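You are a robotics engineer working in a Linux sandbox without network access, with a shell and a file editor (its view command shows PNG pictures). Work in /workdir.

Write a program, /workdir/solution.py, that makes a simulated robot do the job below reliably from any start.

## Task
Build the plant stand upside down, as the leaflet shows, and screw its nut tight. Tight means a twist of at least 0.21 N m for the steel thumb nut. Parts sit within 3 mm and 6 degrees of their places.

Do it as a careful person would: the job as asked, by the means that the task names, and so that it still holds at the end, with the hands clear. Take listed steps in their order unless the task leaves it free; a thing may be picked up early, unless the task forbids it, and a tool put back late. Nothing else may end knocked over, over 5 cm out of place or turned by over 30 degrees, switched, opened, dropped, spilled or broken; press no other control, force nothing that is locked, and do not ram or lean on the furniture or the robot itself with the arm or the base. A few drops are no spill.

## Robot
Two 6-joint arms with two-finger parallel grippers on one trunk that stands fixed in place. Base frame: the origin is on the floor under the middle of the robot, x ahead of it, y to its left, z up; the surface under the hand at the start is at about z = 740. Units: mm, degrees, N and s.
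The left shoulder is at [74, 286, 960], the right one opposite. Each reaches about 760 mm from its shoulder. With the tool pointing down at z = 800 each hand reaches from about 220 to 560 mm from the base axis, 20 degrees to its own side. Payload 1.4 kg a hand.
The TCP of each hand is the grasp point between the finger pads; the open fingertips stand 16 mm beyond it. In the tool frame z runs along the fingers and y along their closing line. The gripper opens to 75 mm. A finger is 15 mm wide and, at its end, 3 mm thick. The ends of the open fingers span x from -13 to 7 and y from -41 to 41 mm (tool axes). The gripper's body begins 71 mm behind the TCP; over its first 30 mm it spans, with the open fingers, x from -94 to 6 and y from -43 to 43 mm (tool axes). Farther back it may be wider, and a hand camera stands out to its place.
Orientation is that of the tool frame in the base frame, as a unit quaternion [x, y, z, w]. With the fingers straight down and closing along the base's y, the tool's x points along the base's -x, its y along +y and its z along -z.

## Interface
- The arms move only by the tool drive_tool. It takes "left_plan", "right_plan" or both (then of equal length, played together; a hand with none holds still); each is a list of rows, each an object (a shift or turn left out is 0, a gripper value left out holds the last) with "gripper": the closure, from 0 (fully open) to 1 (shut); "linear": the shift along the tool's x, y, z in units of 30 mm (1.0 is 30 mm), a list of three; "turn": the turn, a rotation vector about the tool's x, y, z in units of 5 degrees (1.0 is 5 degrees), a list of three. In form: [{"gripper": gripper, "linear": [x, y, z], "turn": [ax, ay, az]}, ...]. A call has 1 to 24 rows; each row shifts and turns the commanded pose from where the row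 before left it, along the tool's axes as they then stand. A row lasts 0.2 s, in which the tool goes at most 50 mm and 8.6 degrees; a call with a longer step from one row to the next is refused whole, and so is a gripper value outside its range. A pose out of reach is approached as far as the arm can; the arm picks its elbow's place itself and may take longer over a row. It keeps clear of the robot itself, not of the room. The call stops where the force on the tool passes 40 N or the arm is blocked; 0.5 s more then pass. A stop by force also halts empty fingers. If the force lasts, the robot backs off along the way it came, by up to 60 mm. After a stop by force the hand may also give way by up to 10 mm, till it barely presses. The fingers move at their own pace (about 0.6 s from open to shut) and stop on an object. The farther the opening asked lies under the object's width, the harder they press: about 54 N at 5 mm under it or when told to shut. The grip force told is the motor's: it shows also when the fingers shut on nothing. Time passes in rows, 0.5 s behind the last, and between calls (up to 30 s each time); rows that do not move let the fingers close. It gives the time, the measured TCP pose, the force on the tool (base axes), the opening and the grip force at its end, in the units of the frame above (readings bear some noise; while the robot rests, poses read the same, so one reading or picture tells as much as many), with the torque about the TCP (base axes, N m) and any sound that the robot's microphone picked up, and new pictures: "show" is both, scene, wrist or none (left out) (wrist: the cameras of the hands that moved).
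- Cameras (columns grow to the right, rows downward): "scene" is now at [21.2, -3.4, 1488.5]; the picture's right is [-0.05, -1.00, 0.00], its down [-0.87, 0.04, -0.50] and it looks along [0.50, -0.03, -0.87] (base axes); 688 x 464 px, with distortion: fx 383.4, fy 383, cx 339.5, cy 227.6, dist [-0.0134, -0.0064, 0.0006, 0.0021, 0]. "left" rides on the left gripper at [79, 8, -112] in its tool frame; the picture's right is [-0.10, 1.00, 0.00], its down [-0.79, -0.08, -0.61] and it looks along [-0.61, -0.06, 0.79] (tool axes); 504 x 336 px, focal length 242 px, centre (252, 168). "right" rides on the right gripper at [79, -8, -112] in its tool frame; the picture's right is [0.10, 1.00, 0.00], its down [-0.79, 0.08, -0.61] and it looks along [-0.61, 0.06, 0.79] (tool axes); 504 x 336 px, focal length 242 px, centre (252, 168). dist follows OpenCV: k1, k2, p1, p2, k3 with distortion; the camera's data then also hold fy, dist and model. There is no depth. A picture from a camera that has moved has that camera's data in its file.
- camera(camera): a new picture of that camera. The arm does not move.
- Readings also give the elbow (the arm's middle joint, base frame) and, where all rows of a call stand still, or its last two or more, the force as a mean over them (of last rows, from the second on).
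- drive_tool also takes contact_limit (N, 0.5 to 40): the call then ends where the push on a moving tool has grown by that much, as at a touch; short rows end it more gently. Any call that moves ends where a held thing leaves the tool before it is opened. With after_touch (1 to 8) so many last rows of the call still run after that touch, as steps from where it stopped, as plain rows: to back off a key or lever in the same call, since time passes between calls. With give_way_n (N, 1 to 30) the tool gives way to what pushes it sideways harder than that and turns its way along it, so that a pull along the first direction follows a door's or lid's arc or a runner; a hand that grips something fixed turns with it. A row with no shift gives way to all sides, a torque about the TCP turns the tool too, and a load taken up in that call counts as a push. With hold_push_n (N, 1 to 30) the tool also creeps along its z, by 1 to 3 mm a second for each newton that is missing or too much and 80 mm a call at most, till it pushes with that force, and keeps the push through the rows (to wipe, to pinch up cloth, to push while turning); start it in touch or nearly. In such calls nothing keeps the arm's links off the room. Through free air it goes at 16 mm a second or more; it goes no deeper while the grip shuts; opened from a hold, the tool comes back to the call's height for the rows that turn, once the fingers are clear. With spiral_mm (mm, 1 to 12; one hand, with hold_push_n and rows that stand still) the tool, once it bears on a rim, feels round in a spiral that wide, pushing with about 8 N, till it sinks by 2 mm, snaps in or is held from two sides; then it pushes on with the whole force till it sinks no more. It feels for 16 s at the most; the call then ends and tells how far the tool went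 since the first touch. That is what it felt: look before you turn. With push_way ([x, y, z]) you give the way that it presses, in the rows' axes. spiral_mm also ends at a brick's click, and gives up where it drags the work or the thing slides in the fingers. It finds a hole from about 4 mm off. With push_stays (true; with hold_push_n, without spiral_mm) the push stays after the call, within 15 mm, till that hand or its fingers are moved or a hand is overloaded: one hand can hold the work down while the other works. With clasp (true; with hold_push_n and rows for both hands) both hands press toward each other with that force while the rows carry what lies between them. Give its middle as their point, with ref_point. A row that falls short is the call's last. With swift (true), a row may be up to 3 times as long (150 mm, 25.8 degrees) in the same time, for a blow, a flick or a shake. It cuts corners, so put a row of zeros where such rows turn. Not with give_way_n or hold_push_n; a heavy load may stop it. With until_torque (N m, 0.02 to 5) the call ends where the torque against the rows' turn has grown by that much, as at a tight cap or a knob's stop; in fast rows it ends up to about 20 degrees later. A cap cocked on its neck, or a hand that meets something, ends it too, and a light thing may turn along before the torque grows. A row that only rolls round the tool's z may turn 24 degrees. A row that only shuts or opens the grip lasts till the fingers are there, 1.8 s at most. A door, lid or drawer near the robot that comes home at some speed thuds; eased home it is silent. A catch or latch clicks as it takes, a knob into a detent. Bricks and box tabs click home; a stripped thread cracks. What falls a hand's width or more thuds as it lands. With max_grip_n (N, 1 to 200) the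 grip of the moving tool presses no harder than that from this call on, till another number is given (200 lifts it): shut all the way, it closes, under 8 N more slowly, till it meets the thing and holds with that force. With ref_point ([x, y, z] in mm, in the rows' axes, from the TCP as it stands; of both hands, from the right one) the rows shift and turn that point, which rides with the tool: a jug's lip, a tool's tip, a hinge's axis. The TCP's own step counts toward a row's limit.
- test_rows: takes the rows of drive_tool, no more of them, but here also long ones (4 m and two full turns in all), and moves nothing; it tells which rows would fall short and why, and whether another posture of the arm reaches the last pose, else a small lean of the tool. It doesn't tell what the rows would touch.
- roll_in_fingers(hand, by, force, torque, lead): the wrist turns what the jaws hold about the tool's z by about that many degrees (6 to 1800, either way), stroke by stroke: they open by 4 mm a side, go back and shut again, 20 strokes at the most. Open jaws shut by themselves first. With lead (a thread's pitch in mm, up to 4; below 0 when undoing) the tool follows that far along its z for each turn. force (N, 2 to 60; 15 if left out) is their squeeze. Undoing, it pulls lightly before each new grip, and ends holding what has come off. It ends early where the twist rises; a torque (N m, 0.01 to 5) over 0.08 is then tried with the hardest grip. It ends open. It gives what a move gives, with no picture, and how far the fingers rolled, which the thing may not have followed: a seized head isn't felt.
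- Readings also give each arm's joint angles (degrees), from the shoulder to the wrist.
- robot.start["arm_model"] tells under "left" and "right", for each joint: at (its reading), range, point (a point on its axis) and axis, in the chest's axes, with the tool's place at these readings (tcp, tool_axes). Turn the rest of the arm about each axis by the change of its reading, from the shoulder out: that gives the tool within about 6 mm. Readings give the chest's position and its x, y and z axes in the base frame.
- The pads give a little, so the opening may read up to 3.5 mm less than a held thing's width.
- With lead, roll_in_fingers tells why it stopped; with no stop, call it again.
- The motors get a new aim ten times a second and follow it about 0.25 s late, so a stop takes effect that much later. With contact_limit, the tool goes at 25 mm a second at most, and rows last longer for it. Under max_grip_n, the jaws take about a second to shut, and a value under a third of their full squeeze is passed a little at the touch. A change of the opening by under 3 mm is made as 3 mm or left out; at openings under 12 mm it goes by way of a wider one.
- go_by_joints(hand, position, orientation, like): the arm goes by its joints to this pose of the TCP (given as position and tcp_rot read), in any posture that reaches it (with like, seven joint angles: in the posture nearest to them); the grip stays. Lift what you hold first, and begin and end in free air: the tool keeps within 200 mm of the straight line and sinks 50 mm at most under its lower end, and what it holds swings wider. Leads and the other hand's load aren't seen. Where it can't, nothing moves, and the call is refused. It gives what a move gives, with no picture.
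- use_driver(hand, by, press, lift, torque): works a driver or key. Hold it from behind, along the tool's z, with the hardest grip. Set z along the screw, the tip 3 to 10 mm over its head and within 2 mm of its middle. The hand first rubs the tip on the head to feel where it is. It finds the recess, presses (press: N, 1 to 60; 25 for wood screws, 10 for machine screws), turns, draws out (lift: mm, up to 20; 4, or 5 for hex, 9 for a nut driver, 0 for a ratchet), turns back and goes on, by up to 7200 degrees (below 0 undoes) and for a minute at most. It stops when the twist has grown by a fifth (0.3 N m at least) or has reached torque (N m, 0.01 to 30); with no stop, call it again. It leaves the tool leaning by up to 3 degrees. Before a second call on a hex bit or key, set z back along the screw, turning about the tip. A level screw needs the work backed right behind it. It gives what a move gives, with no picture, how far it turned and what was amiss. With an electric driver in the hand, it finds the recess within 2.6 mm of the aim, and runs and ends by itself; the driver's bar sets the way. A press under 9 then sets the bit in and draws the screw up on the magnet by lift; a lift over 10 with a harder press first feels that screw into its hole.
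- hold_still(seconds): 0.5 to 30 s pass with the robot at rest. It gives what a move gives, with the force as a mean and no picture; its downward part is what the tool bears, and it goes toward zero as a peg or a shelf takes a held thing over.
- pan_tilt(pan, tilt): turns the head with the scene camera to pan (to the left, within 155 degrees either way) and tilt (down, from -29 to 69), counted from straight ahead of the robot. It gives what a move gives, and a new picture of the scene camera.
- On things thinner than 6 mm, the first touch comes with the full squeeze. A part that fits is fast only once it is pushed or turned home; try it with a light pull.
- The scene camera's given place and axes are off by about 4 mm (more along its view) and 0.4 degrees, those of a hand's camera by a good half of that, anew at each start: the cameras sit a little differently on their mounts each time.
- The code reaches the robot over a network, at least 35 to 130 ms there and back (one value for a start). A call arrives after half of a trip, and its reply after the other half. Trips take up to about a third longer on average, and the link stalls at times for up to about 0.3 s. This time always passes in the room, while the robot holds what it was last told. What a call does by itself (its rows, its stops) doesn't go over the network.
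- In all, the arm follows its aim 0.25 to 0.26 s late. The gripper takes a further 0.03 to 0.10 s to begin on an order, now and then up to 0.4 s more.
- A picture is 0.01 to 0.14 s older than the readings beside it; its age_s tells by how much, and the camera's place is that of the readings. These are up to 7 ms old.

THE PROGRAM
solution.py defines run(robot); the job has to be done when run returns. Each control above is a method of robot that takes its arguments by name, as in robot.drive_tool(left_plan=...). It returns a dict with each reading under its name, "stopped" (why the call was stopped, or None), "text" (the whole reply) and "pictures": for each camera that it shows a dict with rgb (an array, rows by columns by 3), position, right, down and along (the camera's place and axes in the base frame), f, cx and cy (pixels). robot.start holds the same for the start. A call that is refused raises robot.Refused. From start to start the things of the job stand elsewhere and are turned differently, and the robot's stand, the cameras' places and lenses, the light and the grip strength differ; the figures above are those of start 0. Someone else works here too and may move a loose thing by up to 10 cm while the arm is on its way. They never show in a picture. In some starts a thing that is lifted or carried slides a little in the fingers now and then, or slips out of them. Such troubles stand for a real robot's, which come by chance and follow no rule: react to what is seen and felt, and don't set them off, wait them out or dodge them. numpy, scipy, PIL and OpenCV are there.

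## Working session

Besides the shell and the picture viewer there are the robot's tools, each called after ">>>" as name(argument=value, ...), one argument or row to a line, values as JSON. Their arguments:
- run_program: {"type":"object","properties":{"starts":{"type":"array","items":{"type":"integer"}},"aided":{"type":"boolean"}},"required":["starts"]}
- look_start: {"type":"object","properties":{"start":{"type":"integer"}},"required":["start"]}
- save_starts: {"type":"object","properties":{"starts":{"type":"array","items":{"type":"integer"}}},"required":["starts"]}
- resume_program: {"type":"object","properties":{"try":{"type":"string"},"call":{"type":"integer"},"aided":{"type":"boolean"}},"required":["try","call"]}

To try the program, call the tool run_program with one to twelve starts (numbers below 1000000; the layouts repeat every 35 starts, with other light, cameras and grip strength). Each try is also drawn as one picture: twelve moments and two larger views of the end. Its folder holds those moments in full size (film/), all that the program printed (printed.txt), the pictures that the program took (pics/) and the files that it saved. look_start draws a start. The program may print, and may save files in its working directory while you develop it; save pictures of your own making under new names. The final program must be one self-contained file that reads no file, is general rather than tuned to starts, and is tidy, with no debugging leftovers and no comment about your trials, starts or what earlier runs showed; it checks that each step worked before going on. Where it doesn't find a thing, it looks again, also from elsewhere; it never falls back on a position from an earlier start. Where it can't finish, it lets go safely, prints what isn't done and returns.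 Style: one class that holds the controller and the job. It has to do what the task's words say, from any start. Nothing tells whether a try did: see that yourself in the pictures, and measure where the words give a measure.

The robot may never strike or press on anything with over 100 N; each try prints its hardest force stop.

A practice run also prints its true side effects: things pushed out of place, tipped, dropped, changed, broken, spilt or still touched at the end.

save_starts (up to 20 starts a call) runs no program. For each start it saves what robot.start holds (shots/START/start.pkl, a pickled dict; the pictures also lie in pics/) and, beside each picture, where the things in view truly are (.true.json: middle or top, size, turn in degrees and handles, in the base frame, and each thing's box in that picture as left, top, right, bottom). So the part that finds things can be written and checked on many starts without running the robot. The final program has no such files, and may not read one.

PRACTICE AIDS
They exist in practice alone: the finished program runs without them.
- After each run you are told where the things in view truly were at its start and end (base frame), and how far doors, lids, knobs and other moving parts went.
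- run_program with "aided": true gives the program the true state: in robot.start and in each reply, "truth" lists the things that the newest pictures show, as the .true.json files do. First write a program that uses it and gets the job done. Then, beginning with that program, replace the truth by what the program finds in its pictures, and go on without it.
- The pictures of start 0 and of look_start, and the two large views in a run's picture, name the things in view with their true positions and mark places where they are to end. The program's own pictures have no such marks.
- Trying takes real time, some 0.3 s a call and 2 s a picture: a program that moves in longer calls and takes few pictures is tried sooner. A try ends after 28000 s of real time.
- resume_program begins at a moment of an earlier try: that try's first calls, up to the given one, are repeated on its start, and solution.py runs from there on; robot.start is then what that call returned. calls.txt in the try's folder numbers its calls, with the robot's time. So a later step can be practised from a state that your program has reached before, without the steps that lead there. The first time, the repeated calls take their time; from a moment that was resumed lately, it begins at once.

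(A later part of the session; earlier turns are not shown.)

View /workdir/v/m0.png

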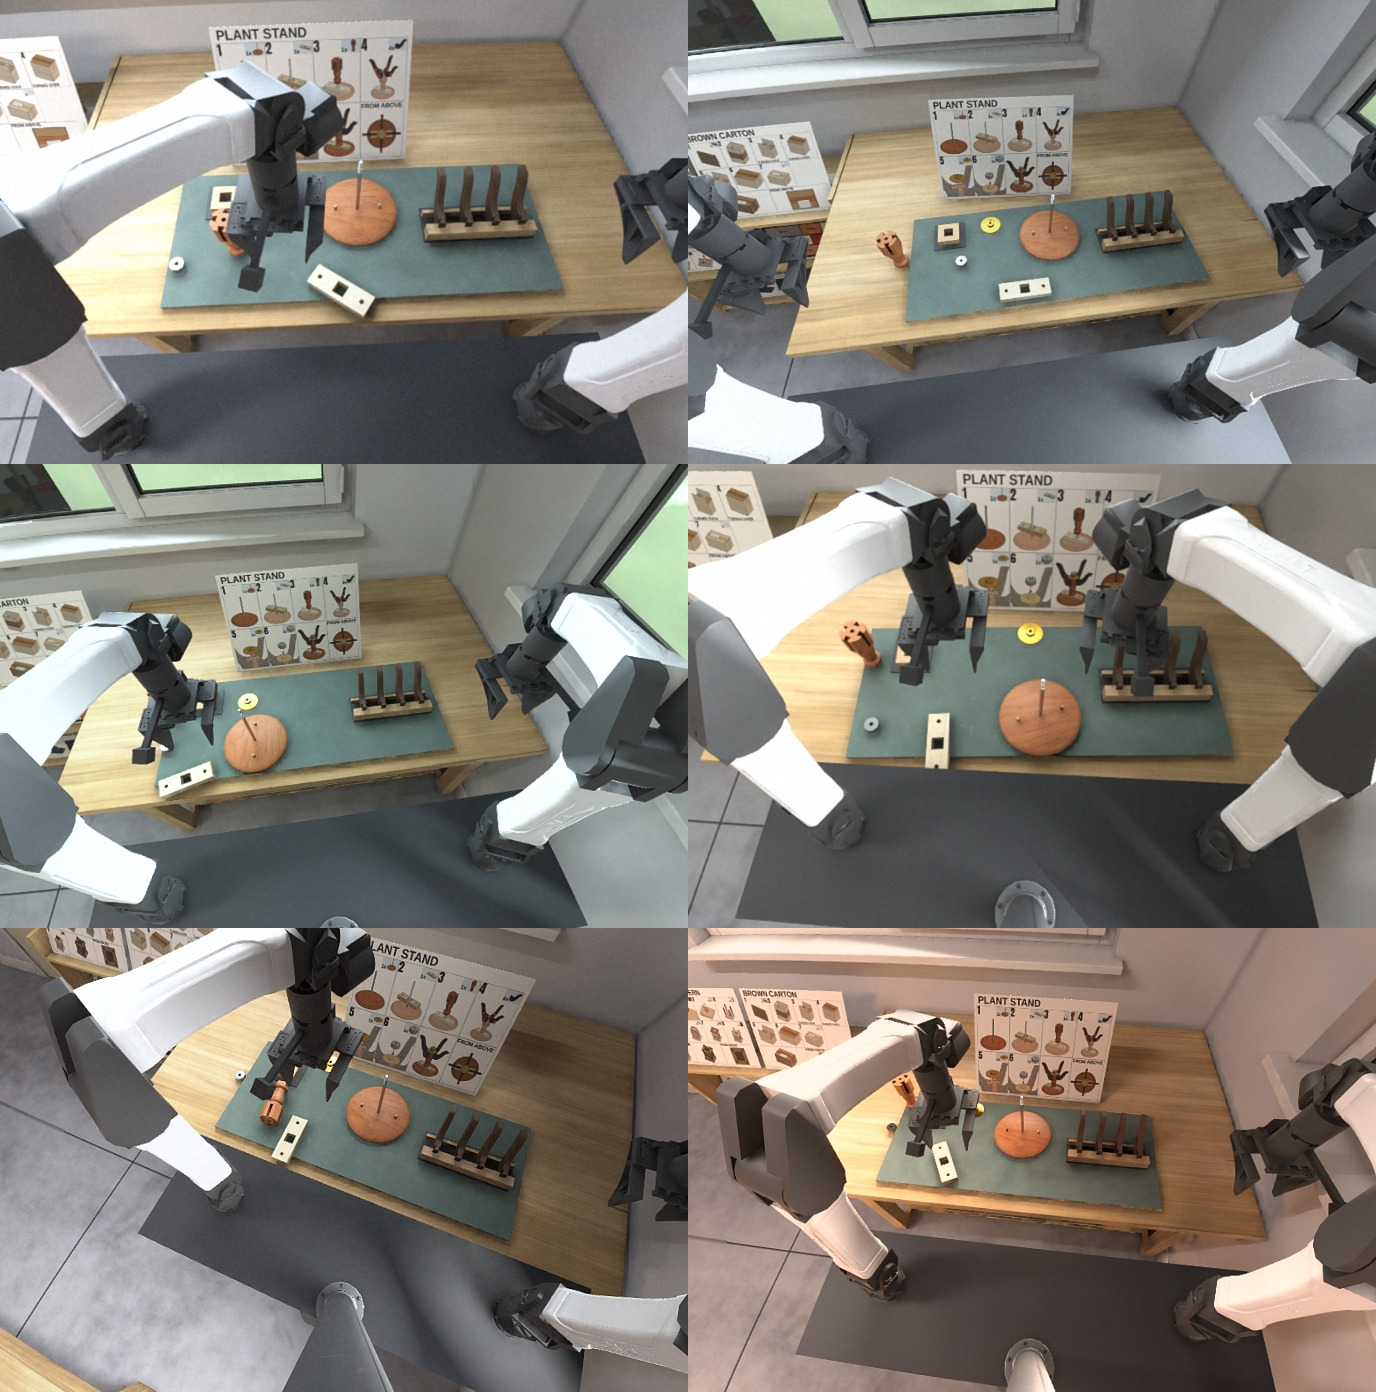

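View /workdir/v/leaf.png

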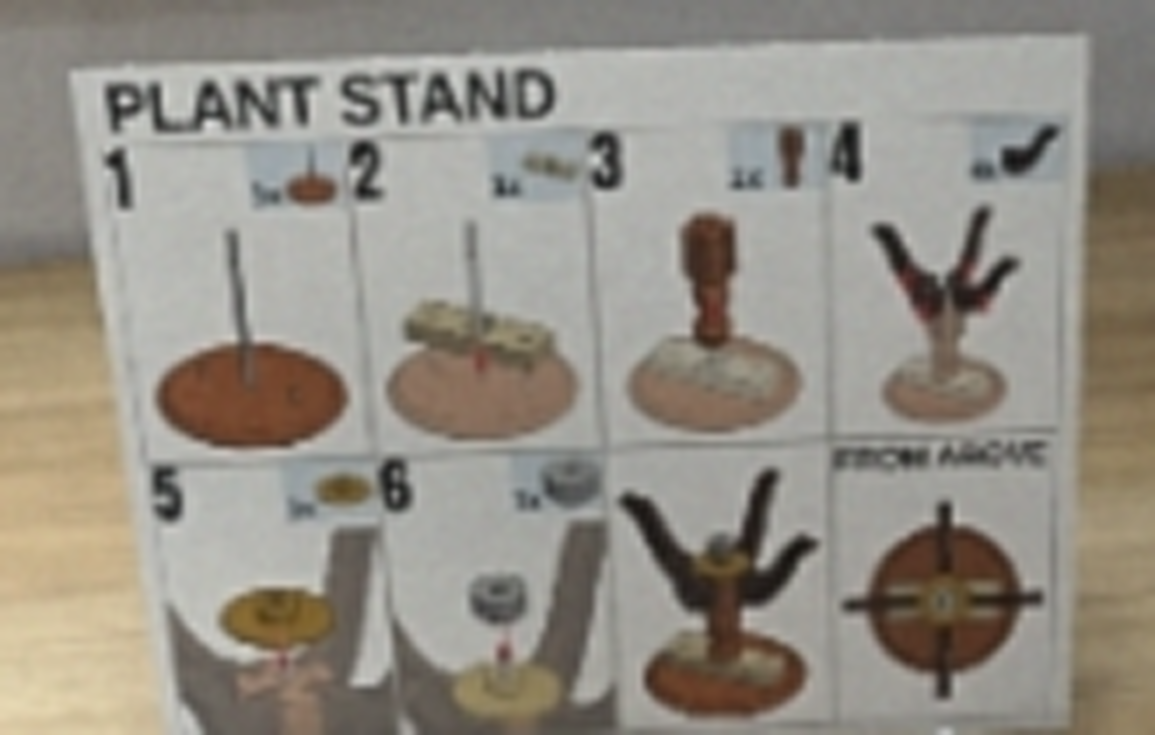

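```bash
cd /workdir; cat > truth.py <<'E'
import json,pickle
def truth(i):
    T={}
    for c in ('scene','left','right'):
        for t in json.load(open(f'/workdir/shots/{i}/pics/000_{c}.true.json'))['things']:
            T.setdefault(t['name'],{})[tuple(t['centre'])]=t
    return {k:list(v.values()) for k,v in T.items()}
if __name__=='__main__':
  for i in range(35):
    T=truth(i); d=pickle.load(open(f'shots/{i}/start.pkl','rb'))
    s=f'{i:2d} '
    for n,k in (('round stand top','top'),('maple cleat','cl'),('turned pillar','pil'),('brass leg plate','pl'),('steel thumb nut','nut'),('leg holder','LH'),('pillar holder','PH'),('plant stand board','B')):
        for t in T.get(n,[]):
            c=t['centre']; s+=f"{k}({c[0]:.0f},{c[1]:.0f},z{t['foot_top_z'][0]:.0f},{t['yaw']:.0f}{'' if t['tilt']==0 else ' T%d'%t['tilt']}) "
    print(s, set(T)-{'round stand top','maple cleat','turned pillar','brass leg plate','steel thumb nut','leg holder','pillar holder','plant stand board','curved walnut leg'} or '')
  print({(n,tuple(t['size'])) for i in range(35) for n,l in truth(i).items() for t in l})
  for i in range(35):
    d=pickle.load(open(f'shots/{i}/start.pkl','rb'))
    print(i,d['left_position'],d['right_position'],d['head pan, tilt'],d['pictures']['scene']['position'],d['pictures']['scene']['f'],d['pictures']['left']['f'],d['chest position'])
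E
python3 truth.py
```

```text
 0 top(475,-70,z752,-90) cl(290,-24,z752,-125) pil(392,184,z752,80) pl(538,86,z752,-5) nut(360,305,z752,-73) LH(434,-324,z752,-90) PH(515,220,z752,-90) B(435,-70,z740,-90)  
 1 top(527,-132,z752,-89) cl(362,-39,z752,-89) pil(495,291,z740,13) pl(588,36,z752,-110) nut(467,123,z752,-59) LH(490,-387,z752,-89) PH(563,158,z752,-89)  
 2 top(408,170,z752,179) cl(322,342,z752,107) pl(549,199,z752,-90) nut(423,411,z752,-17) LH(477,-225,z752,-90) PH(559,319,z752,-90) B(478,29,z740,-90)  
 3 top(308,-13,z752,109) cl(234,193,z752,6) pil(424,371,z752,72) pl(521,17,z752,66) nut(269,338,z752,-119) LH(397,-261,z752,-87) PH(446,287,z752,-87) B(383,-7,z740,-87)  {'plant stand leaflet'}
 4 top(425,80,z752,-90) cl(264,267,z752,-180) pil(347,347,z747,10 T86) pl(533,266,z752,-85) nut(396,496,z740,-96) LH(384,-174,z752,-90) PH(465,370,z752,-90) B(385,80,z740,-90)  
 5 top(525,80,z752,-90) cl(399,293,z752,29) pil(598,449,z752,134) pl(605,246,z752,-56) nut(510,496,z740,-80) LH(484,-174,z752,-90) PH(565,370,z752,-90) B(485,80,z740,-90)  
 6 top(428,40,z752,-90) cl(289,215,z752,-114) pil(457,552,z735,60 T86) pl(498,219,z752,63) nut(264,382,z752,-124) LH(385,-213,z752,-90) PH(470,330,z752,-90) B(388,41,z740,-90)  {'plant stand leaflet'}
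 7 top(529,-15,z752,-89) cl(353,108,z752,-96) pil(376,335,z752,36) pl(537,134,z752,-21) nut(355,242,z752,82) LH(493,-270,z752,-89) PH(564,275,z752,-89) B(489,-16,z740,-89)  
 8 top(475,-20,z752,-90) cl(331,53,z752,-68) pil(444,390,z737,45 T93) pl(541,133,z752,80) nut(553,357,z752,43) LH(434,-274,z752,-90) PH(515,270,z752,-90) B(435,-20,z740,-90)  
 9 top(530,42,z752,-89) cl(370,214,z752,-163) pl(618,181,z752,-13) nut(396,284,z752,-103) LH(493,-212,z752,-89) PH(565,333,z752,-89) B(490,42,z740,-89)  
10 top(527,0,z752,-92) cl(386,100,z752,-74) pil(385,288,z752,26) pl(597,143,z752,-11) nut(485,353,z752,-138) LH(479,-253,z752,-92) PH(574,289,z752,-92) B(487,1,z740,-92)  
11 top(478,-74,z752,-89) cl(300,53,z752,83) pil(403,374,z740,-179 T90) pl(484,114,z752,43) nut(428,252,z752,60) LH(442,-329,z752,-89) PH(513,217,z752,-89) B(438,-75,z740,-89)  
12 top(525,30,z752,-90) cl(359,234,z752,-1) pil(585,200,z747,87 T86) pl(630,193,z752,66) nut(502,418,z752,40) LH(484,-224,z752,-90) PH(565,320,z752,-90) B(485,30,z740,-90)  
13 top(528,-14,z752,-90) cl(329,152,z752,-82) pil(529,342,z752,-54) pl(601,126,z752,-114) nut(417,383,z752,-77) LH(488,-268,z752,-90) PH(568,276,z752,-90) B(488,-14,z740,-90)  
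14 top(343,-124,z752,104) cl(371,101,z752,136) pil(459,377,z735,-96 T86) pl(504,-114,z752,-10) nut(302,282,z752,-157) LH(428,-360,z752,-90) PH(509,185,z752,-90) B(429,-106,z740,-90)  
15 top(427,59,z752,-90) cl(250,271,z752,-104) pil(472,452,z752,-59) pl(456,229,z752,-90) nut(336,437,z752,-95) LH(388,-195,z752,-90) PH(465,350,z752,-90) B(387,59,z740,-90)  {'plant stand leaflet'}
16 top(346,9,z752,-66) cl(280,302,z752,-92) pil(448,349,z752,87) pl(543,-77,z752,18) nut(360,379,z752,30) LH(427,-253,z752,-91) PH(515,289,z752,-91) B(431,1,z740,-91)  
17 top(525,40,z752,-87) cl(361,205,z752,122) pil(602,395,z752,132) pl(582,204,z752,-92) nut(369,402,z752,-29) LH(495,-215,z752,-87) PH(552,332,z752,-87) B(485,38,z740,-87)  
18 top(478,45,z752,-89) cl(301,223,z752,-3) pil(438,403,z752,157) pl(583,179,z752,-89) nut(310,355,z752,82) LH(444,-210,z752,-89) PH(511,336,z752,-89) B(438,44,z740,-89)  
19 top(526,23,z752,-89) cl(326,75,z752,-95) pil(432,356,z747,-74 T86) pl(547,179,z752,-23) nut(439,313,z752,153) LH(489,-232,z752,-89) PH(561,314,z752,-89) B(486,22,z740,-89)  
20 top(429,-37,z752,-89) cl(258,11,z752,-115) pil(332,197,z747,96 T86) pl(522,136,z752,34) nut(486,331,z752,20) LH(391,-291,z752,-89) PH(465,254,z752,-89) B(389,-37,z740,-89)  {'plant stand leaflet'}
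21 top(305,-43,z752,-131) cl(301,178,z752,-117) pil(481,336,z752,29) pl(511,128,z752,134) nut(389,211,z752,154) LH(402,-301,z752,-90) PH(483,243,z752,-90) B(403,-47,z740,-90)  {'plant stand leaflet'}
22 top(525,30,z752,-90) cl(374,86,z752,-76) pil(542,382,z752,-108) pl(614,190,z752,129) nut(432,443,z734,108 T36) LH(484,-224,z752,-90) PH(565,320,z752,-90) B(485,30,z740,-90)  
23 top(530,-76,z752,-91) cl(371,20,z752,-58) pil(452,351,z740,30) pl(625,75,z752,-116) nut(375,203,z752,-162) LH(483,-329,z752,-91) PH(576,213,z752,-91)  
24 top(425,30,z752,-90) cl(288,194,z752,-166) pil(320,374,z752,139) pl(512,189,z752,-123) nut(439,409,z752,3) LH(384,-224,z752,-90) PH(465,320,z752,-90) B(385,30,z740,-90)  {'plant stand leaflet'}
25 top(527,8,z752,-88) cl(368,-27,z752,91) pil(476,234,z752,-76) pl(613,177,z752,114) nut(404,362,z752,78) LH(494,-248,z752,-88) PH(557,299,z752,-88) B(487,6,z740,-88)  
26 top(352,45,z752,172) cl(334,254,z752,-37) pil(479,309,z752,-126) pl(588,202,z752,170) nut(585,414,z752,-31) LH(458,-209,z752,-91) PH(545,334,z752,-91) B(462,44,z740,-91)  
27 top(303,-47,z752,-83) cl(327,193,z752,-89) pil(278,436,z735,-64 T86) pl(512,-50,z752,-159) nut(258,291,z752,129) LH(394,-280,z752,-89) PH(466,265,z752,-89) B(391,-26,z740,-89)  {'plant stand leaflet'}
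28 top(351,-43,z752,68) cl(353,166,z752,-174) pil(447,260,z752,89) pl(512,12,z752,-175) nut(363,271,z752,-123) LH(434,-297,z752,-90) PH(518,246,z752,-90) B(436,-43,z740,-90)  {'plant stand leaflet'}
29 top(349,92,z752,94) cl(393,286,z752,113) pil(471,478,z732,-169 T93) pl(542,131,z752,14) nut(310,435,z752,-61) LH(414,-183,z752,-92) PH(516,357,z752,-92) B(425,71,z740,-92)  
30 top(426,-68,z752,-83) cl(294,-88,z752,-87) pil(285,135,z752,71) pl(448,77,z752,-87) nut(289,242,z752,-53) LH(396,-350,z752,-87) PH(453,197,z752,-87) B(386,-96,z740,-87)  {'plant stand leaflet'}
31 top(475,-20,z752,-90) cl(333,189,z752,-149) pil(579,243,z752,-3) pl(555,129,z752,-40) nut(432,401,z740,151) LH(434,-274,z752,-90) PH(515,270,z752,-90) B(435,-20,z740,-90)  {'plant stand leaflet'}
32 top(272,-401,z752,-136) cl(204,-226,z752,-41) pil(434,-11,z752,86) pl(446,-320,z752,-25) nut(507,-96,z752,-68) LH(60,-546,z752,-136) PH(510,-230,z752,-136) B(245,-372,z740,-136)  {'plant stand leaflet'}
33 top(525,30,z752,-90) cl(370,181,z752,-78) pil(371,398,z752,-111) pl(608,200,z752,-142) nut(359,310,z752,-37) LH(484,-224,z752,-90) PH(565,320,z752,-90) B(485,30,z740,-90)  
34 top(525,30,z752,-90) cl(478,237,z752,83) pil(498,380,z752,-101) pl(635,172,z752,-8) nut(364,315,z752,-10) LH(484,-224,z752,-90) PH(565,320,z752,-90) B(485,30,z740,-90)  
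{('maple cleat', (130.0, 44.0, 18.0)), ('round stand top', (174.0, 174.0, 173.0)), ('brass leg plate', (60.0, 60.0, 12.0)), ('turned pillar', (48.0, 48.0, 127.0)), ('curved walnut leg', (100.0, 14.0, 96.0)), ('leg holder', (234.0, 86.0, 32.0)), ('steel thumb nut', (30.0, 30.0, 17.0)), ('plant stand board', (800.0, 320.0, 12.0)), ('pillar holder', (90.0, 90.0, 22.0)), ('plant stand leaflet', (420.0, 193.0, 265.0))}
0 [267.7, 60.4, 977.4] [239.1, -492.7, 975.0] [-2.9, 60.0] [  21.2   -3.4 1488.5] 383.4 242.2 [-0.1, -0.1, 959.8]
1 [291.0, 415.2, 975.0] [218.5, -501.0, 1030.0] [-7.8, 54.3] [  26.9  -10.  1495.5] 306.0 242.2 [0.1, 0.1, 960.0]
2 [311.9, 243.0, 976.0] [293.1, -411.5, 975.4] [-8.0, 54.4] [  26.8  -10.1 1495.4] 293.8 242.2 [-0.0, 0.1, 959.9]
3 [304.4, 137.7, 976.6] [306.8, -127.2, 976.0] [3.3, 64.7] [  15.6    3.5 1483.2] 368.4 242.2 [0.2, 0.0, 959.9]
4 [272.0, 193.6, 1031.2] [297.5, -406.8, 972.4] [22.4, 68.8] [   6.1   21.5 1479.1] 300.7 242.2 [-0.1, -0.1, 959.9]
5 [331.5, 213.9, 976.0] [292.5, -416.9, 974.2] [6.5, 59.7] [  21.2    7.7 1488.9] 289.8 242.2 [-0.1, 0.1, 960.1]
6 [355.4, 225.7, 975.5] [289.3, -423.3, 973.0] [3.9, 56.4] [  25.1    4.7 1492.8] 310.0 242.2 [0.0, 0.0, 960.0]
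7 [260.2, 83.2, 1013.5] [259.0, -466.8, 974.0] [6.6, 56.7] [  24.5    8.2 1492.4] 345.1 242.2 [-0.1, 0.2, 959.9]
8 [307.2, 124.5, 976.3] [265.9, -463.5, 1013.4] [3.3, 58.0] [  23.4    4.  1490.9] 287.6 242.2 [0.1, 0.0, 959.9]
9 [342.9, 194.4, 976.4] [273.3, -446.1, 1017.8] [-2.8, 57.6] [  23.9   -3.4 1491.4] 330.0 242.2 [0.1, -0.2, 960.0]
10 [301.3, 141.5, 976.6] [267.0, -459.1, 974.4] [4.8, 58.2] [  23.1    5.8 1490.5] 370.5 242.2 [0.0, 0.0, 960.0]
11 [317.2, 100.6, 977.1] [245.3, -483.0, 974.8] [-1.8, 58.7] [  22.8   -2.2 1490.1] 372.3 242.2 [0.0, 0.0, 960.2]
12 [300.1, 145.7, 976.4] [275.5, -447.7, 974.3] [-2.6, 58.5] [  22.8   -3.1 1490.2] 293.3 242.2 [-0.1, 0.0, 959.9]
13 [307.5, 133.2, 977.2] [267.1, -457.3, 974.9] [-2.9, 57.1] [  24.4   -3.6 1491.9] 343.5 242.2 [0.0, -0.0, 960.0]
14 [264.4, 73.6, 976.5] [230.5, -502.3, 976.0] [-1.7, 62.9] [  17.8   -1.9 1485.2] 322.8 242.2 [0.0, -0.2, 960.0]
15 [340.6, 244.0, 976.5] [293.9, -415.9, 974.6] [9.4, 60.3] [  20.1   10.9 1488.2] 335.5 242.2 [-0.0, -0.1, 960.0]
16 [295.9, 157.4, 976.6] [273.0, -446.8, 1005.4] [-1.0, 62.9] [ 1.7800e+01 -1.2000e+00  1.4851e+03] 348.5 242.2 [0.0, 0.1, 959.9]
17 [286.4, 169.9, 1003.5] [280.7, -436.2, 1016.7] [4.4, 55.8] [  25.8    5.5 1493.5] 312.6 242.2 [0.0, -0.2, 959.8]
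18 [348.7, 259.1, 976.7] [314.7, -109.6, 976.3] [9.8, 58.1] [  22.5   11.8 1490.8] 330.6 242.2 [0.2, 0.0, 960.0]
19 [253.5, 101.1, 1015.8] [272.3, -452.2, 974.6] [17.7, 62.0] [  15.8   19.7 1486.1] 292.3 242.2 [-0.1, 0.2, 960.1]
20 [308.7, 124.5, 974.9] [293.5, -156.8, 976.5] [-9.9, 62.3] [  17.6  -11.1 1485.9] 300.7 242.2 [-0.0, -0.1, 960.1]
21 [317.9, 99.7, 976.8] [303.0, -137.3, 1002.5] [-4.3, 65.1] [  14.9   -4.6 1482.8] 366.7 242.2 [-0.1, -0.1, 960.0]
22 [293.0, 159.9, 1028.2] [282.0, -438.1, 997.8] [16.3, 52.5] [  26.3   21.2 1497.8] 326.8 242.2 [-0.0, -0.0, 960.0]
23 [278.1, 440.6, 975.6] [244.5, -487.9, 975.2] [9.5, 56.4] [  24.3   11.8 1492.8] 295.5 242.2 [0.0, -0.1, 960.0]
24 [333.6, 212.2, 976.3] [282.7, -434.3, 973.6] [5.8, 59.5] [  21.5    6.9 1489.1] 303.3 242.2 [-0.1, -0.2, 960.2]
25 [306.4, 130.9, 1014.5] [265.5, -456.8, 1005.3] [14.3, 52.5] [  27.    18.5 1497.8] 315.0 242.2 [-0.0, -0.1, 959.8]
26 [298.8, 153.2, 976.9] [320.0, -99.9, 975.6] [7.8, 60.5] [  20.     9.  1487.9] 297.7 242.2 [0.0, -0.0, 960.1]
27 [315.1, 108.2, 976.9] [294.5, -157.3, 1025.5] [5.3, 64.8] [  15.3    5.7 1483.1] 300.1 242.2 [0.0, -0.1, 959.9]
28 [273.0, 443.8, 975.2] [342.7, -197.2, 976.1] [0.7, 62.7] [1.8100e+01 7.0000e-01 1.4855e+03] 326.4 242.2 [-0.0, -0.1, 960.1]
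29 [304.3, 250.2, 976.0] [295.9, -407.7, 974.8] [6.7, 57.8] [  23.3    8.1 1491.1] 377.5 242.2 [0.0, 0.1, 960.1]
30 [270.9, 26.1, 977.2] [323.2, -227.5, 976.3] [-20.3, 53.6] [  23.7  -25.8 1496.5] 291.2 242.2 [-0.0, 0.1, 960.0]
31 [298.3, 148.1, 976.4] [314.5, -108.9, 976.1] [3.1, 58.3] [  23.2    3.8 1490.6] 372.1 242.2 [-0.0, 0.1, 959.9]
32 [271.7, -22.7, 977.5] [85.4, -641.1, 977.9] [-44.6, 60.7] [ 1.3000e+00 -4.6700e+01  1.4876e+03] 331.7 242.2 [0.2, -0.2, 959.9]
33 [297.5, 152.2, 1013.2] [276.0, -443.6, 974.4] [7.2, 53.7] [  27.5    9.3 1496.3] 325.2 242.2 [-0.0, -0.0, 959.9]
34 [292.3, 161.2, 976.8] [274.9, -446.4, 974.8] [1.7, 55.0] [  26.8    2.1 1494.6] 354.2 242.2 [-0.1, 0.1, 960.1]
```

```bash
cd /workdir; python3 -c "
import cv2,numpy as np
ims=[cv2.imread(f'shots/{i}/pics/000_scene.png') for i in (32,22,27,29)]
cv2.imwrite('v/m.png',np.vstack([np.hstack(ims[j:j+2]) for j in range(0,4,2)]))
ims=[cv2.imread(f'shots/{i}/pics/000_{c}.png') for i,c in ((4,'left'),(20,'left'),(21,'right'),(18,'right'),(30,'left'),(2,'left'))]
cv2.imwrite('v/m2.png',np.vstack([np.hstack(ims[j:j+3]) for j in range(0,6,3)]))
"
```

```text
(no output)
```

View /workdir/v/m.png

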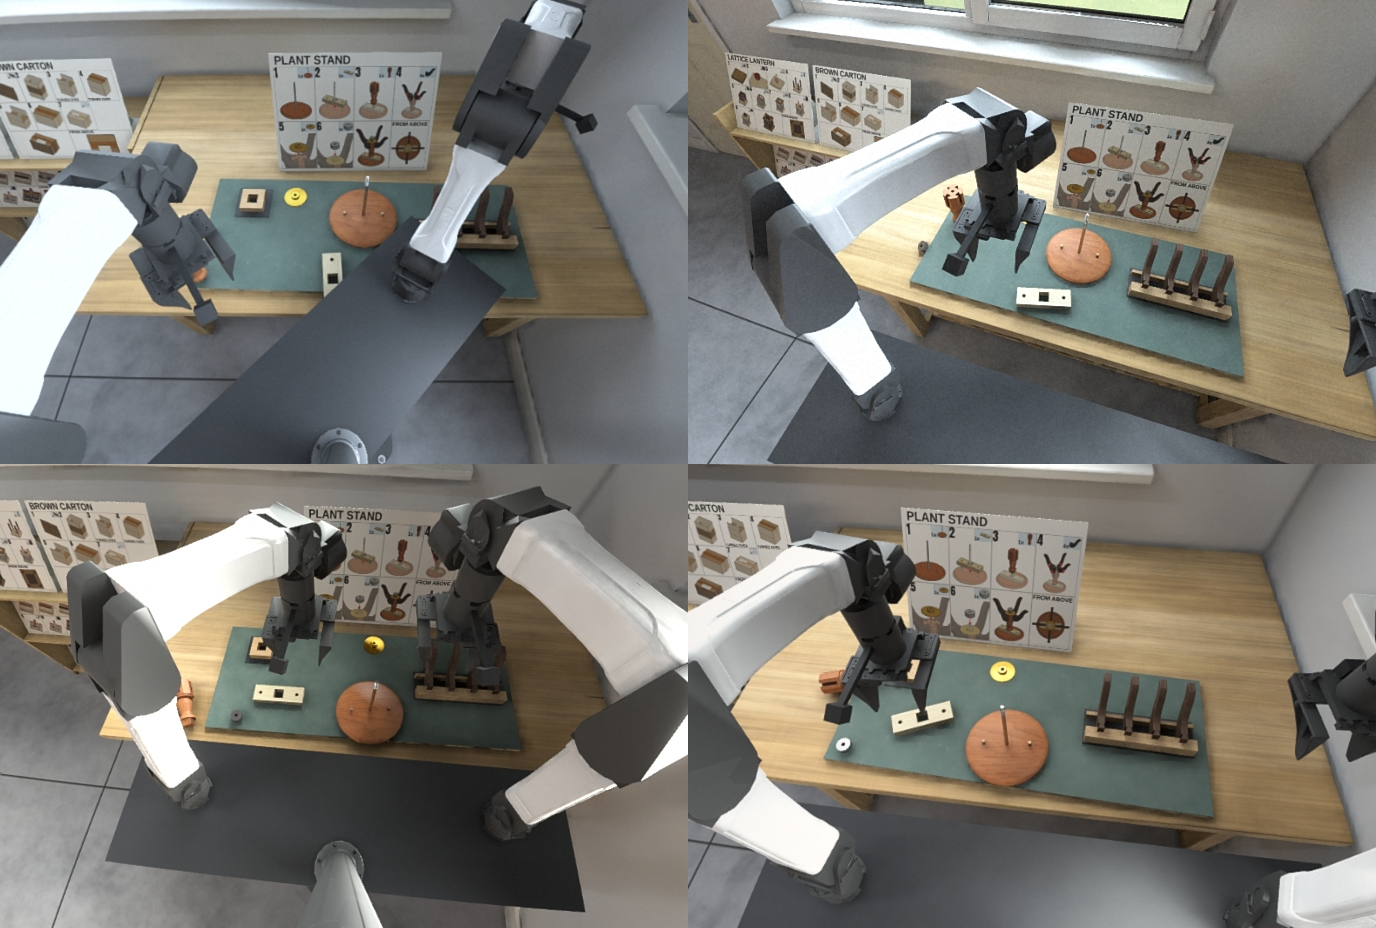

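View /workdir/v/m2.png

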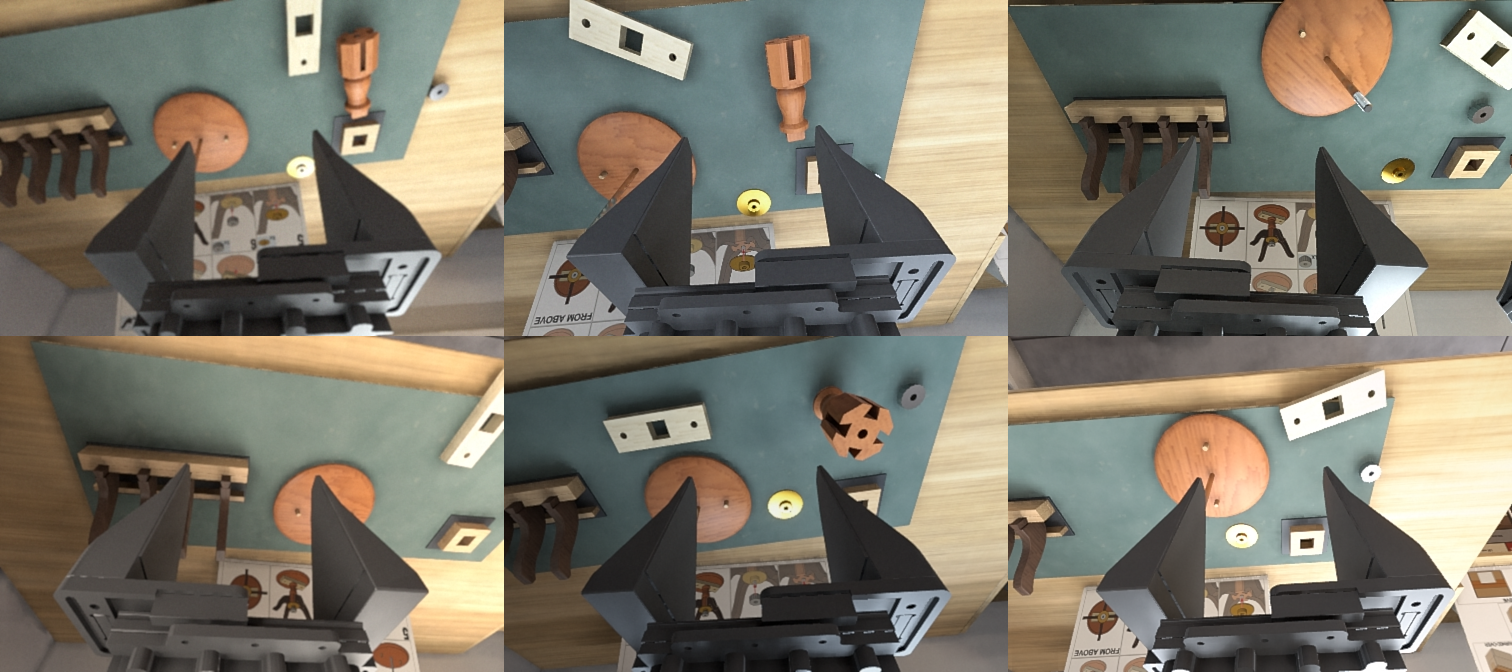

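```bash
cd /workdir
cat > solution.py <<'E'
import numpy as np, pickle
from scipy.spatial.transform import Rotation as Ro
def pose(r,h): return np.array(r[h+'_position']),Ro.from_quat(r[h+'_tcp_rot']).as_matrix()
def run(robot):
    log=[]
    r=robot.start
    def drive(rows,**k):
        nonlocal r
        r=robot.drive_tool(left_plan=rows,**k); log.append(r)
        p,R=pose(r,'left'); print(rows[0],len(rows),'->',r['clock'],p,np.round(Ro.from_matrix(R@np.diag([-1,1,-1])).as_rotvec(degrees=True),2),r['left_ft_force'],r['stopped'])
    print(r['left_position'])
    drive([{'linear':[0,0,0]}]); print(r['text'])
    drive([{'linear':[0,0,0]}])
    for d in ([-1,0,0],[1,0,0],[0,-1,0],[0,1,0],[0,0,1],[0,0,-1]):
        drive([{'linear':d}])
        drive([{'linear':[0,0,0]}])
    for d in ([-1,0,0],[1,0,0],[0,-1,0],[0,1,0],[0,0,1],[0,0,-1]):
        for i in range(6):
            drive([{'linear':[x/30 for x in d]}])
    drive([{'turn':[0,0,1]}]*4)
    drive([{'turn':[0,0,-1]}]*4)
    drive([{'turn':[0,1,0]}]*4,show='wrist');print(r['text'])
    drive([{'turn':[0,-1,0]}]*4)
    print(robot.test_rows(left_plan=[{'linear':[-15,0,0]}]))
    r=robot.camera(camera='left'); print({k:v for k,v in r.items() if k!='pictures'})
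    r=robot.hold_still(seconds=1); print(r['text'])
    import os; print(os.getcwd(),os.listdir('.'),os.cpu_count())
E
```

```text
(no output)
```

>>> run_program(
  starts=[1],
)

```text
start 1: the program ran to its end; ended at 46 s after 57 calls; force stops 0; side effects: none; picture: runs/004_start1/film.png
truly, at the start (base frame, mm): round stand top middle [527.0, -132.0, 839.0], turned -89.0 degrees; maple cleat middle [362.0, -39.0, 761.0], turned -89.0 degrees; turned pillar middle [495.0, 291.0, 803.0], turned 13.0 degrees; curved walnut leg middle [514.0, -303.0, 810.0], turned 1.0 degrees; curved walnut leg middle [514.0, -359.0, 810.0], turned 1.0 degrees; curved walnut leg middle [515.0, -415.0, 810.0], turned 1.0 degrees; curved walnut leg middle [516.0, -471.0, 810.0], turned 1.0 degrees; brass leg plate middle [588.0, 36.0, 758.0], turned -110.0 degrees; steel thumb nut middle [467.0, 123.0, 760.0], turned -59.0 degrees; leg holder middle [490.0, -387.0, 768.0], turned -89.0 degrees; pillar holder middle [563.0, 158.0, 763.0], turned -89.0 degrees
truly, at the end (base frame, mm): round stand top middle [527.0, -132.0, 839.0], turned -89.0 degrees; maple cleat middle [362.0, -39.0, 761.0], turned -89.0 degrees; turned pillar middle [495.0, 291.0, 803.0], turned 13.0 degrees; curved walnut leg middle [514.0, -303.0, 810.0], turned 1.0 degrees; curved walnut leg middle [514.0, -359.0, 810.0], turned 1.0 degrees; curved walnut leg middle [515.0, -415.0, 810.0], turned 1.0 degrees; curved walnut leg middle [516.0, -471.0, 810.0], turned 1.0 degrees; brass leg plate middle [588.0, 36.0, 758.0], turned -110.0 degrees; steel thumb nut middle [467.0, 123.0, 760.0], turned -59.0 degrees; leg holder middle [490.0, -387.0, 768.0], turned -89.0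 degrees; pillar holder middle [563.0, 158.0, 763.0], turned -89.0 degrees
4 415.  975. ] [ 0.8   0.23 -0.34] [3.3, 1.1, 1.3] None
{'turn': [0, 1, 0]} 4 -> 42.9 [290.1 415.  973.9] [ 0.8  16.1   0.11] [-2.4, -0.5, -1.0] None
clock: 42.9
left_position: [290.1, 415.0, 973.9]
left_tcp_rot: [-0.001, 0.99, 0.007, -0.14]
left_ft_force: [-2.4, -0.5, -1.0]
left_ft_torque: [-0.04, -0.04, -0.03]
left_finger_gap: 75.0
left_gripper_force: 0.0
left_joint angles: [-19.5, 18.9, 0.0, 88.7, 87.4, 96.1, -18.6]
left_elbow: [159.1, 335.0, 1209.9]
left hand out of reach, approached as far as the arm can: row 4 (row 4: joint 4 at its end (1 is at the shoulder); short by 1.0 mm and 4.0 degrees)
right_position: [218.4, -501.1, 1030.0]
right_tcp_rot: [0.003, 1.0, -0.01, -0.003]
right_ft_force: [-0.9, 0.6, -0.1]
right_ft_torque: [0.02, 0.04, 0.03]
right_finger_gap: 75.0
right_gripper_force: 0.0
right_joint angles: [-44.3, 3.3, 0.0, 89.8, 86.4, 90.9, -43.9]
right_elbow: [85.1, -325.0, 1223.8]
left joints allow a turn about the tool's z of: [90.0, -120.0]
chest position: [0.1, 0.1, 960.0]
chest axes: [[1.0, 0.0, 0.0], [0.0, 1.0, 0.0], [0.0, 0.0, 1.0]]
head pan, tilt: [-7.8, 54.3]
{'turn': [0, -1, 0]} 4 -> 44.4 [291.4 415.8 975. ] [ 1.03 -3.32  0.  ] [5.7, 1.0, 2.4] None
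{'stopped': None, 'text': 'left hand would fall short: row 1 (row 1: joint 4 at its end (1 is at the shoulder); short by 288.0 mm and 0.0 degrees; no clear posture reaches the last pose from here)', 'left hand would fall short': 'row 1 (row 1: joint 4 at its end (1 is at the shoulder); short by 288.0 mm and 0.0 degrees; no clear posture reaches the last pose from here)', 'pictures': {}}
{'stopped': None, 'text': 'taken', 'taken': ''}
clock: 46.1
left_position: [291.0, 415.5, 974.7]
left_tcp_rot: [0.0, 1.0, 0.01, 0.029]
left_ft_force: [0.8, 0.2, 0.4]
left_mean force: [1.29, 0.47, 0.56]
left_ft_torque: [0.03, 0.05, 0.01]
left_finger_gap: 75.0
left_gripper_force: 0.1
left_joint angles: [-23.0, 2.5, 0.0, 102.7, 71.3, 89.7, -23.0]
left_elbow: [89.0, 312.1, 1224.0]
right_position: [218.4, -501.1, 1030.0]
right_tcp_rot: [0.003, 1.0, -0.01, -0.002]
right_ft_force: [0.6, 1.1, -0.4]
right_mean force: [0.05, -0.09, -0.16]
right_ft_torque: [-0.04, 0.01, -0.01]
right_finger_gap: 75.0
right_gripper_force: 0.0
right_joint angles: [-44.3, 3.3, 0.0, 89.8, 86.4, 90.9, -43.9]
right_elbow: [85.1, -325.0, 1223.8]
chest position: [0.1, 0.1, 960.0]
chest axes: [[1.0, 0.0, 0.0], [0.0, 1.0, 0.0], [0.0, 0.0, 1.0]]
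head pan, tilt: [-7.8, 54.3]
/workdir/runs/004_start1 ['.link', 'solution.py', 'printed.txt', 'pics'] 2
```

```bash
cd /workdir; ls runs/004_start1 runs/004_start1/*/; cut -c1-170 runs/004_start1/printed.txt | head -80; head -5 runs/004_start1/calls.txt | cut -c1-200
```

```text
runs/004_start1:
calls.txt
film
film.png
pics
printed.txt
solution.py

runs/004_start1/film/:
00_0s.png
01_5s.png
02_11s.png
03_11s.png
04_16s.png
05_22s.png
06_27s.png
07_33s.png
08_38s.png
09_38s.png
10_44s.png
11_46s.png

runs/004_start1/pics/:
000_left.json
000_left.png
000_right.json
000_right.png
000_scene.json
000_scene.png
060_left.json
060_left.png
064_left.json
064_left.png
[291.0, 415.2, 975.0]
{'linear': [0, 0, 0]} 1 -> 0.8 [291.  415.2 975. ] [0.8  0.23 0.11] [-0.1, 0.2, -0.5] None
clock: 0.8
left_position: [291.0, 415.2, 975.0]
left_tcp_rot: [-0.001, 1.0, 0.007, -0.002]
left_ft_force: [-0.1, 0.2, -0.5]
left_mean force: [0.24, -0.06, 0.11]
left_ft_torque: [0.0, 0.0, 0.01]
left_finger_gap: 75.0
left_gripper_force: 0.0
left_joint angles: [-22.2, 5.6, 0.0, 99.9, 74.4, 90.9, -22.2]
left_elbow: [101.9, 316.9, 1223.0]
right_position: [218.4, -501.1, 1030.0]
right_tcp_rot: [0.003, 1.0, -0.01, -0.003]
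right_ft_force: [0.2, -0.2, 0.6]
right_mean force: [0.07, -0.06, -0.24]
right_ft_torque: [0.02, -0.01, 0.03]
right_finger_gap: 75.0
right_gripper_force: 0.0
right_joint angles: [-44.3, 3.3, 0.0, 89.8, 86.4, 90.9, -43.9]
right_elbow: [85.1, -325.0, 1223.8]
left joints allow a turn about the tool's z of: [100.0, -150.0]
chest position: [0.1, 0.1, 960.0]
chest axes: [[1.0, 0.0, 0.0], [0.0, 1.0, 0.0], [0.0, 0.0, 1.0]]
head pan, tilt: [-7.8, 54.3]
{'linear': [0, 0, 0]} 1 -> 1.5 [291.  415.2 975. ] [0.8  0.23 0.11] [-0.3, -0.7, -0.2] None
{'linear': [-1, 0, 0]} 1 -> 2.3 [322.1 417.8 975. ] [ 0.92 -0.11  0.  ] [-4.5, -2.1, -3.1] None
{'linear': [0, 0, 0]} 1 -> 3.1 [322.2 417.7 975.1] [ 1.03 -0.11  0.  ] [-2.3, -0.6, -1.7] None
{'linear': [1, 0, 0]} 1 -> 3.9 [293.  414.2 975.7] [0.8  0.46 0.11] [-2.6, -2.3, -1.6] None
{'linear': [0, 0, 0]} 1 -> 4.6 [293.  414.  975.7] [0.8  0.46 0.23] [1.0, -0.9, 0.0] None
{'linear': [0, -1, 0]} 1 -> 5.4 [291.  386.6 974.7] [0.69 0.46 0.  ] [1.9, 1.2, 0.7] None
{'linear': [0, 0, 0]} 1 -> 6.2 [290.8 386.2 974.4] [0.69 0.46 0.  ] [1.1, 1.4, 0.8] None
{'linear': [0, 1, 0]} 1 -> 7.0 [289.7 414.1 975.4] [0.8  0.34 0.23] [-3.2, -2.0, -2.1] None
{'linear': [0, 0, 0]} 1 -> 7.7 [289.9 414.2 975.4] [0.8  0.23 0.23] [-1.7, -1.5, -1.1] None
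{'linear': [0, 0, 1]} 1 -> 8.5 [290.1 414.8 947.7] [1.03 0.   0.23] [2.0, -0.1, 1.4] None
{'linear': [0, 0, 0]} 1 -> 9.3 [290.  414.7 947.7] [0.92 0.   0.23] [0.2, 0.0, 0.2] None
{'linear': [0, 0, -1]} 1 -> 10.1 [289.3 414.1 972.6] [0.69 0.57 0.11] [-0.3, -0.8, -1.5] None
{'linear': [0, 0, 0]} 1 -> 10.8 [289.5 414.2 972.5] [0.69 0.46 0.11] [-0.3, 0.1, -0.9] None
{'linear': [-0.03333333333333333, 0.0, 0.0]} 1 -> 11.6 [290.4 414.5 974.1] [0.8  0.34 0.11] [-1.0, -0.4, 0.0] None
{'linear': [-0.03333333333333333, 0.0, 0.0]} 1 -> 12.4 [291.7 414.4 975.1] [0.92 0.11 0.  ] [-6.0, -1.9, -3.2] None
{'linear': [-0.03333333333333333, 0.0, 0.0]} 1 -> 13.2 [292.4 414.8 975. ] [0.92 0.   0.  ] [-1.1, -0.7, -0.6] None
{'linear': [-0.03333333333333333, 0.0, 0.0]} 1 -> 13.9 [294.4 415.5 974.6] [0.92 0.11 0.  ] [-0.8, -0.6, -1.7] None
{'linear': [-0.03333333333333333, 0.0, 0.0]} 1 -> 14.7 [295.7 415.8 975.2] [0.92 0.11 0.  ] [-1.4, -1.4, -1.3] None
{'linear': [-0.03333333333333333, 0.0, 0.0]} 1 -> 15.5 [296.6 415.5 975. ] [0.92 0.11 0.  ] [-1.2, 0.0, -1.0] None
{'linear': [0.03333333333333333, 0.0, 0.0]} 1 -> 16.2 [296.5 415.6 975. ] [0.92 0.11 0.  ] [-1.1, -0.1, 0.4] None
{'linear': [0.03333333333333333, 0.0, 0.0]} 1 -> 17.0 [296.2 416.  975.1] [0.92 0.11 0.11] [0.9, 0.3, 0.8] None
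{'linear': [0.03333333333333333, 0.0, 0.0]} 1 -> 17.8 [296.3 415.8 975. ] [0.92 0.11 0.11] [0.6, 0.5, 0.8] None
{'linear': [0.03333333333333333, 0.0, 0.0]} 1 -> 18.6 [295.  415.6 974.5] [0.8  0.34 0.11] [0.8, 1.0, 0.9] None
{'linear': [0.03333333333333333, 0.0, 0.0]} 1 -> 19.4 [293.5 415.  973.9] [0.8  0.34 0.11] [1.4, 0.9, 0.4] None
{'linear': [0.03333333333333333, 0.0, 0.0]} 1 -> 20.1 [292.4 415.  974.4] [0.8  0.34 0.23] [1.8, 1.4, 1.6] None
{'linear': [0.0, -0.03333333333333333, 0.0]} 1 -> 20.9 [292.5 414.7 974.7] [0.8  0.34 0.11] [1.4, 0.5, 1.6] None
{'linear': [0.0, -0.03333333333333333, 0.0]} 1 -> 21.7 [291.6 413.5 974.4] [0.8  0.34 0.11] [4.3, 1.3, 0.1] None
{'linear': [0.0, -0.03333333333333333, 0.0]} 1 -> 22.4 [291.7 413.5 974.7] [0.8  0.34 0.11] [2.7, 0.5, 0.2] None
{'linear': [0.0, -0.03333333333333333, 0.0]} 1 -> 23.2 [291.4 412.1 975.4] [0.8  0.34 0.  ] [3.6, 2.4, 0.9] None
{'linear': [0.0, -0.03333333333333333, 0.0]} 1 -> 24.0 [291.7 411.2 974.9] [0.8  0.34 0.  ] [1.7, 1.4, 0.8] None
{'linear': [0.0, -0.03333333333333333, 0.0]} 1 -> 24.8 [291.9 409.9 974.8] [0.8  0.34 0.  ] [1.9, 0.9, 1.1] None
{'linear': [0.0, 0.03333333333333333, 0.0]} 1 -> 25.5 [291.6 410.6 974.8] [0.8  0.34 0.11] [1.0, 1.4, 1.1] None
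{'linear': [0.0, 0.03333333333333333, 0.0]} 1 -> 26.3 [291.  411.  974.7] [0.8  0.46 0.11] [0.6, -0.6, -0.9] None
{'linear': [0.0, 0.03333333333333333, 0.0]} 1 -> 27.1 [290.9 411.4 974.7] [0.8  0.46 0.23] [2.2, 0.7, 0.7] None
{'linear': [0.0, 0.03333333333333333, 0.0]} 1 -> 27.9 [291.1 412.3 974.9] [0.8  0.34 0.23] [-1.0, -1.6, -1.2] None
{'linear': [0.0, 0.03333333333333333, 0.0]} 1 -> 28.6 [290.8 413.3 975.4] [0.8  0.34 0.23] [-0.8, -1.0, -1.1] None
{'linear': [0.0, 0.03333333333333333, 0.0]} 1 -> 29.4 [290.7 414.3 975.2] [0.8  0.23 0.23] [-1.5, -1.3, -1.4] None
{'linear': [0.0, 0.0, 0.03333333333333333]} 1 -> 30.2 [291.  414.3 975.1] [0.92 0.23 0.23] [0.6, -0.3, -0.2] None
{'linear': [0.0, 0.0, 0.03333333333333333]} 1 -> 31.0 [291.5 414.5 974.9] [0.92 0.11 0.23] [0.6, -0.5, 0.3] None
{'linear': [0.0, 0.0, 0.03333333333333333]} 1 -> 31.7 [291.5 414.5 974.9] [0.92 0.11 0.23] [0.0, -0.2, 1.3] None
{'linear': [0.0, 0.0, 0.03333333333333333]} 1 -> 32.5 [291.7 414.8 974.1] [0.92 0.   0.23] [0.4, -0.9, 0.2] None
{'linear': [0.0, 0.0, 0.03333333333333333]} 1 -> 33.3 [292.5 414.5 972.4] [0.92 0.   0.23] [1.0, 1.0, 2.2] None
{'linear': [0.0, 0.0, 0.03333333333333333]} 1 -> 34.1 [292.1 415.2 970.7] [0.92 0.   0.23] [4.5, 0.9, 2.5] None
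{'linear': [0.0, 0.0, -0.03333333333333333]} 1 -> 34.8 [292.2 414.8 970.6] [0.92 0.11 0.11] [-0.1, -0.8, 0.4] None
{'linear': [0.0, 0.0, -0.03333333333333333]} 1 -> 35.6 [292.1 414.4 970.8] [0.92 0.11 0.11] [-0.3, -0.6, -0.1] None
{'linear': [0.0, 0.0, -0.03333333333333333]} 1 -> 36.4 [291.7 414.9 971.2] [0.92 0.11 0.23] [2.2, -0.1, 0.8] None
{'linear': [0.0, 0.0, -0.03333333333333333]} 1 -> 37.2 [291.3 414.7 971.6] [0.8  0.23 0.23] [-1.3, -1.3, -1.4] None
{'linear': [0.0, 0.0, -0.03333333333333333]} 1 -> 37.9 [291.6 414.7 972.9] [0.92 0.23 0.23] [-0.8, -1.1, -1.6] None
{'linear': [0.0, 0.0, -0.03333333333333333]} 1 -> 38.7 [291.4 414.6 974.1] [0.92 0.23 0.11] [-0.2, 0.1, -0.5] None
{'turn': [0, 0, 1]} 4 -> 40.1 [290.9 415.9 974. ] [  0.69   0.58 -19.45] [1.3, 1.0, 1.5] None
{'turn': [0, 0, -1]} 4 -> 41.6 [290.4 415.  975. ] [ 0.8   0.23 -0.34] [3.3, 1.1, 1.3] None
{'turn': [0, 1, 0]} 4 -> 42.9 [290.1 415.  973.9] [ 0.8  16.1   0.11] [-2.4, -0.5, -1.0] None
clock: 42.9
left_position: [290.1, 415.0, 973.9]
left_tcp_rot: [-0.001, 0.99, 0.007, -0.14]
1 0.8 s drive_tool
2 1.5 s drive_tool
3 2.3 s drive_tool
4 3.1 s drive_tool
5 3.9 s drive_tool
```

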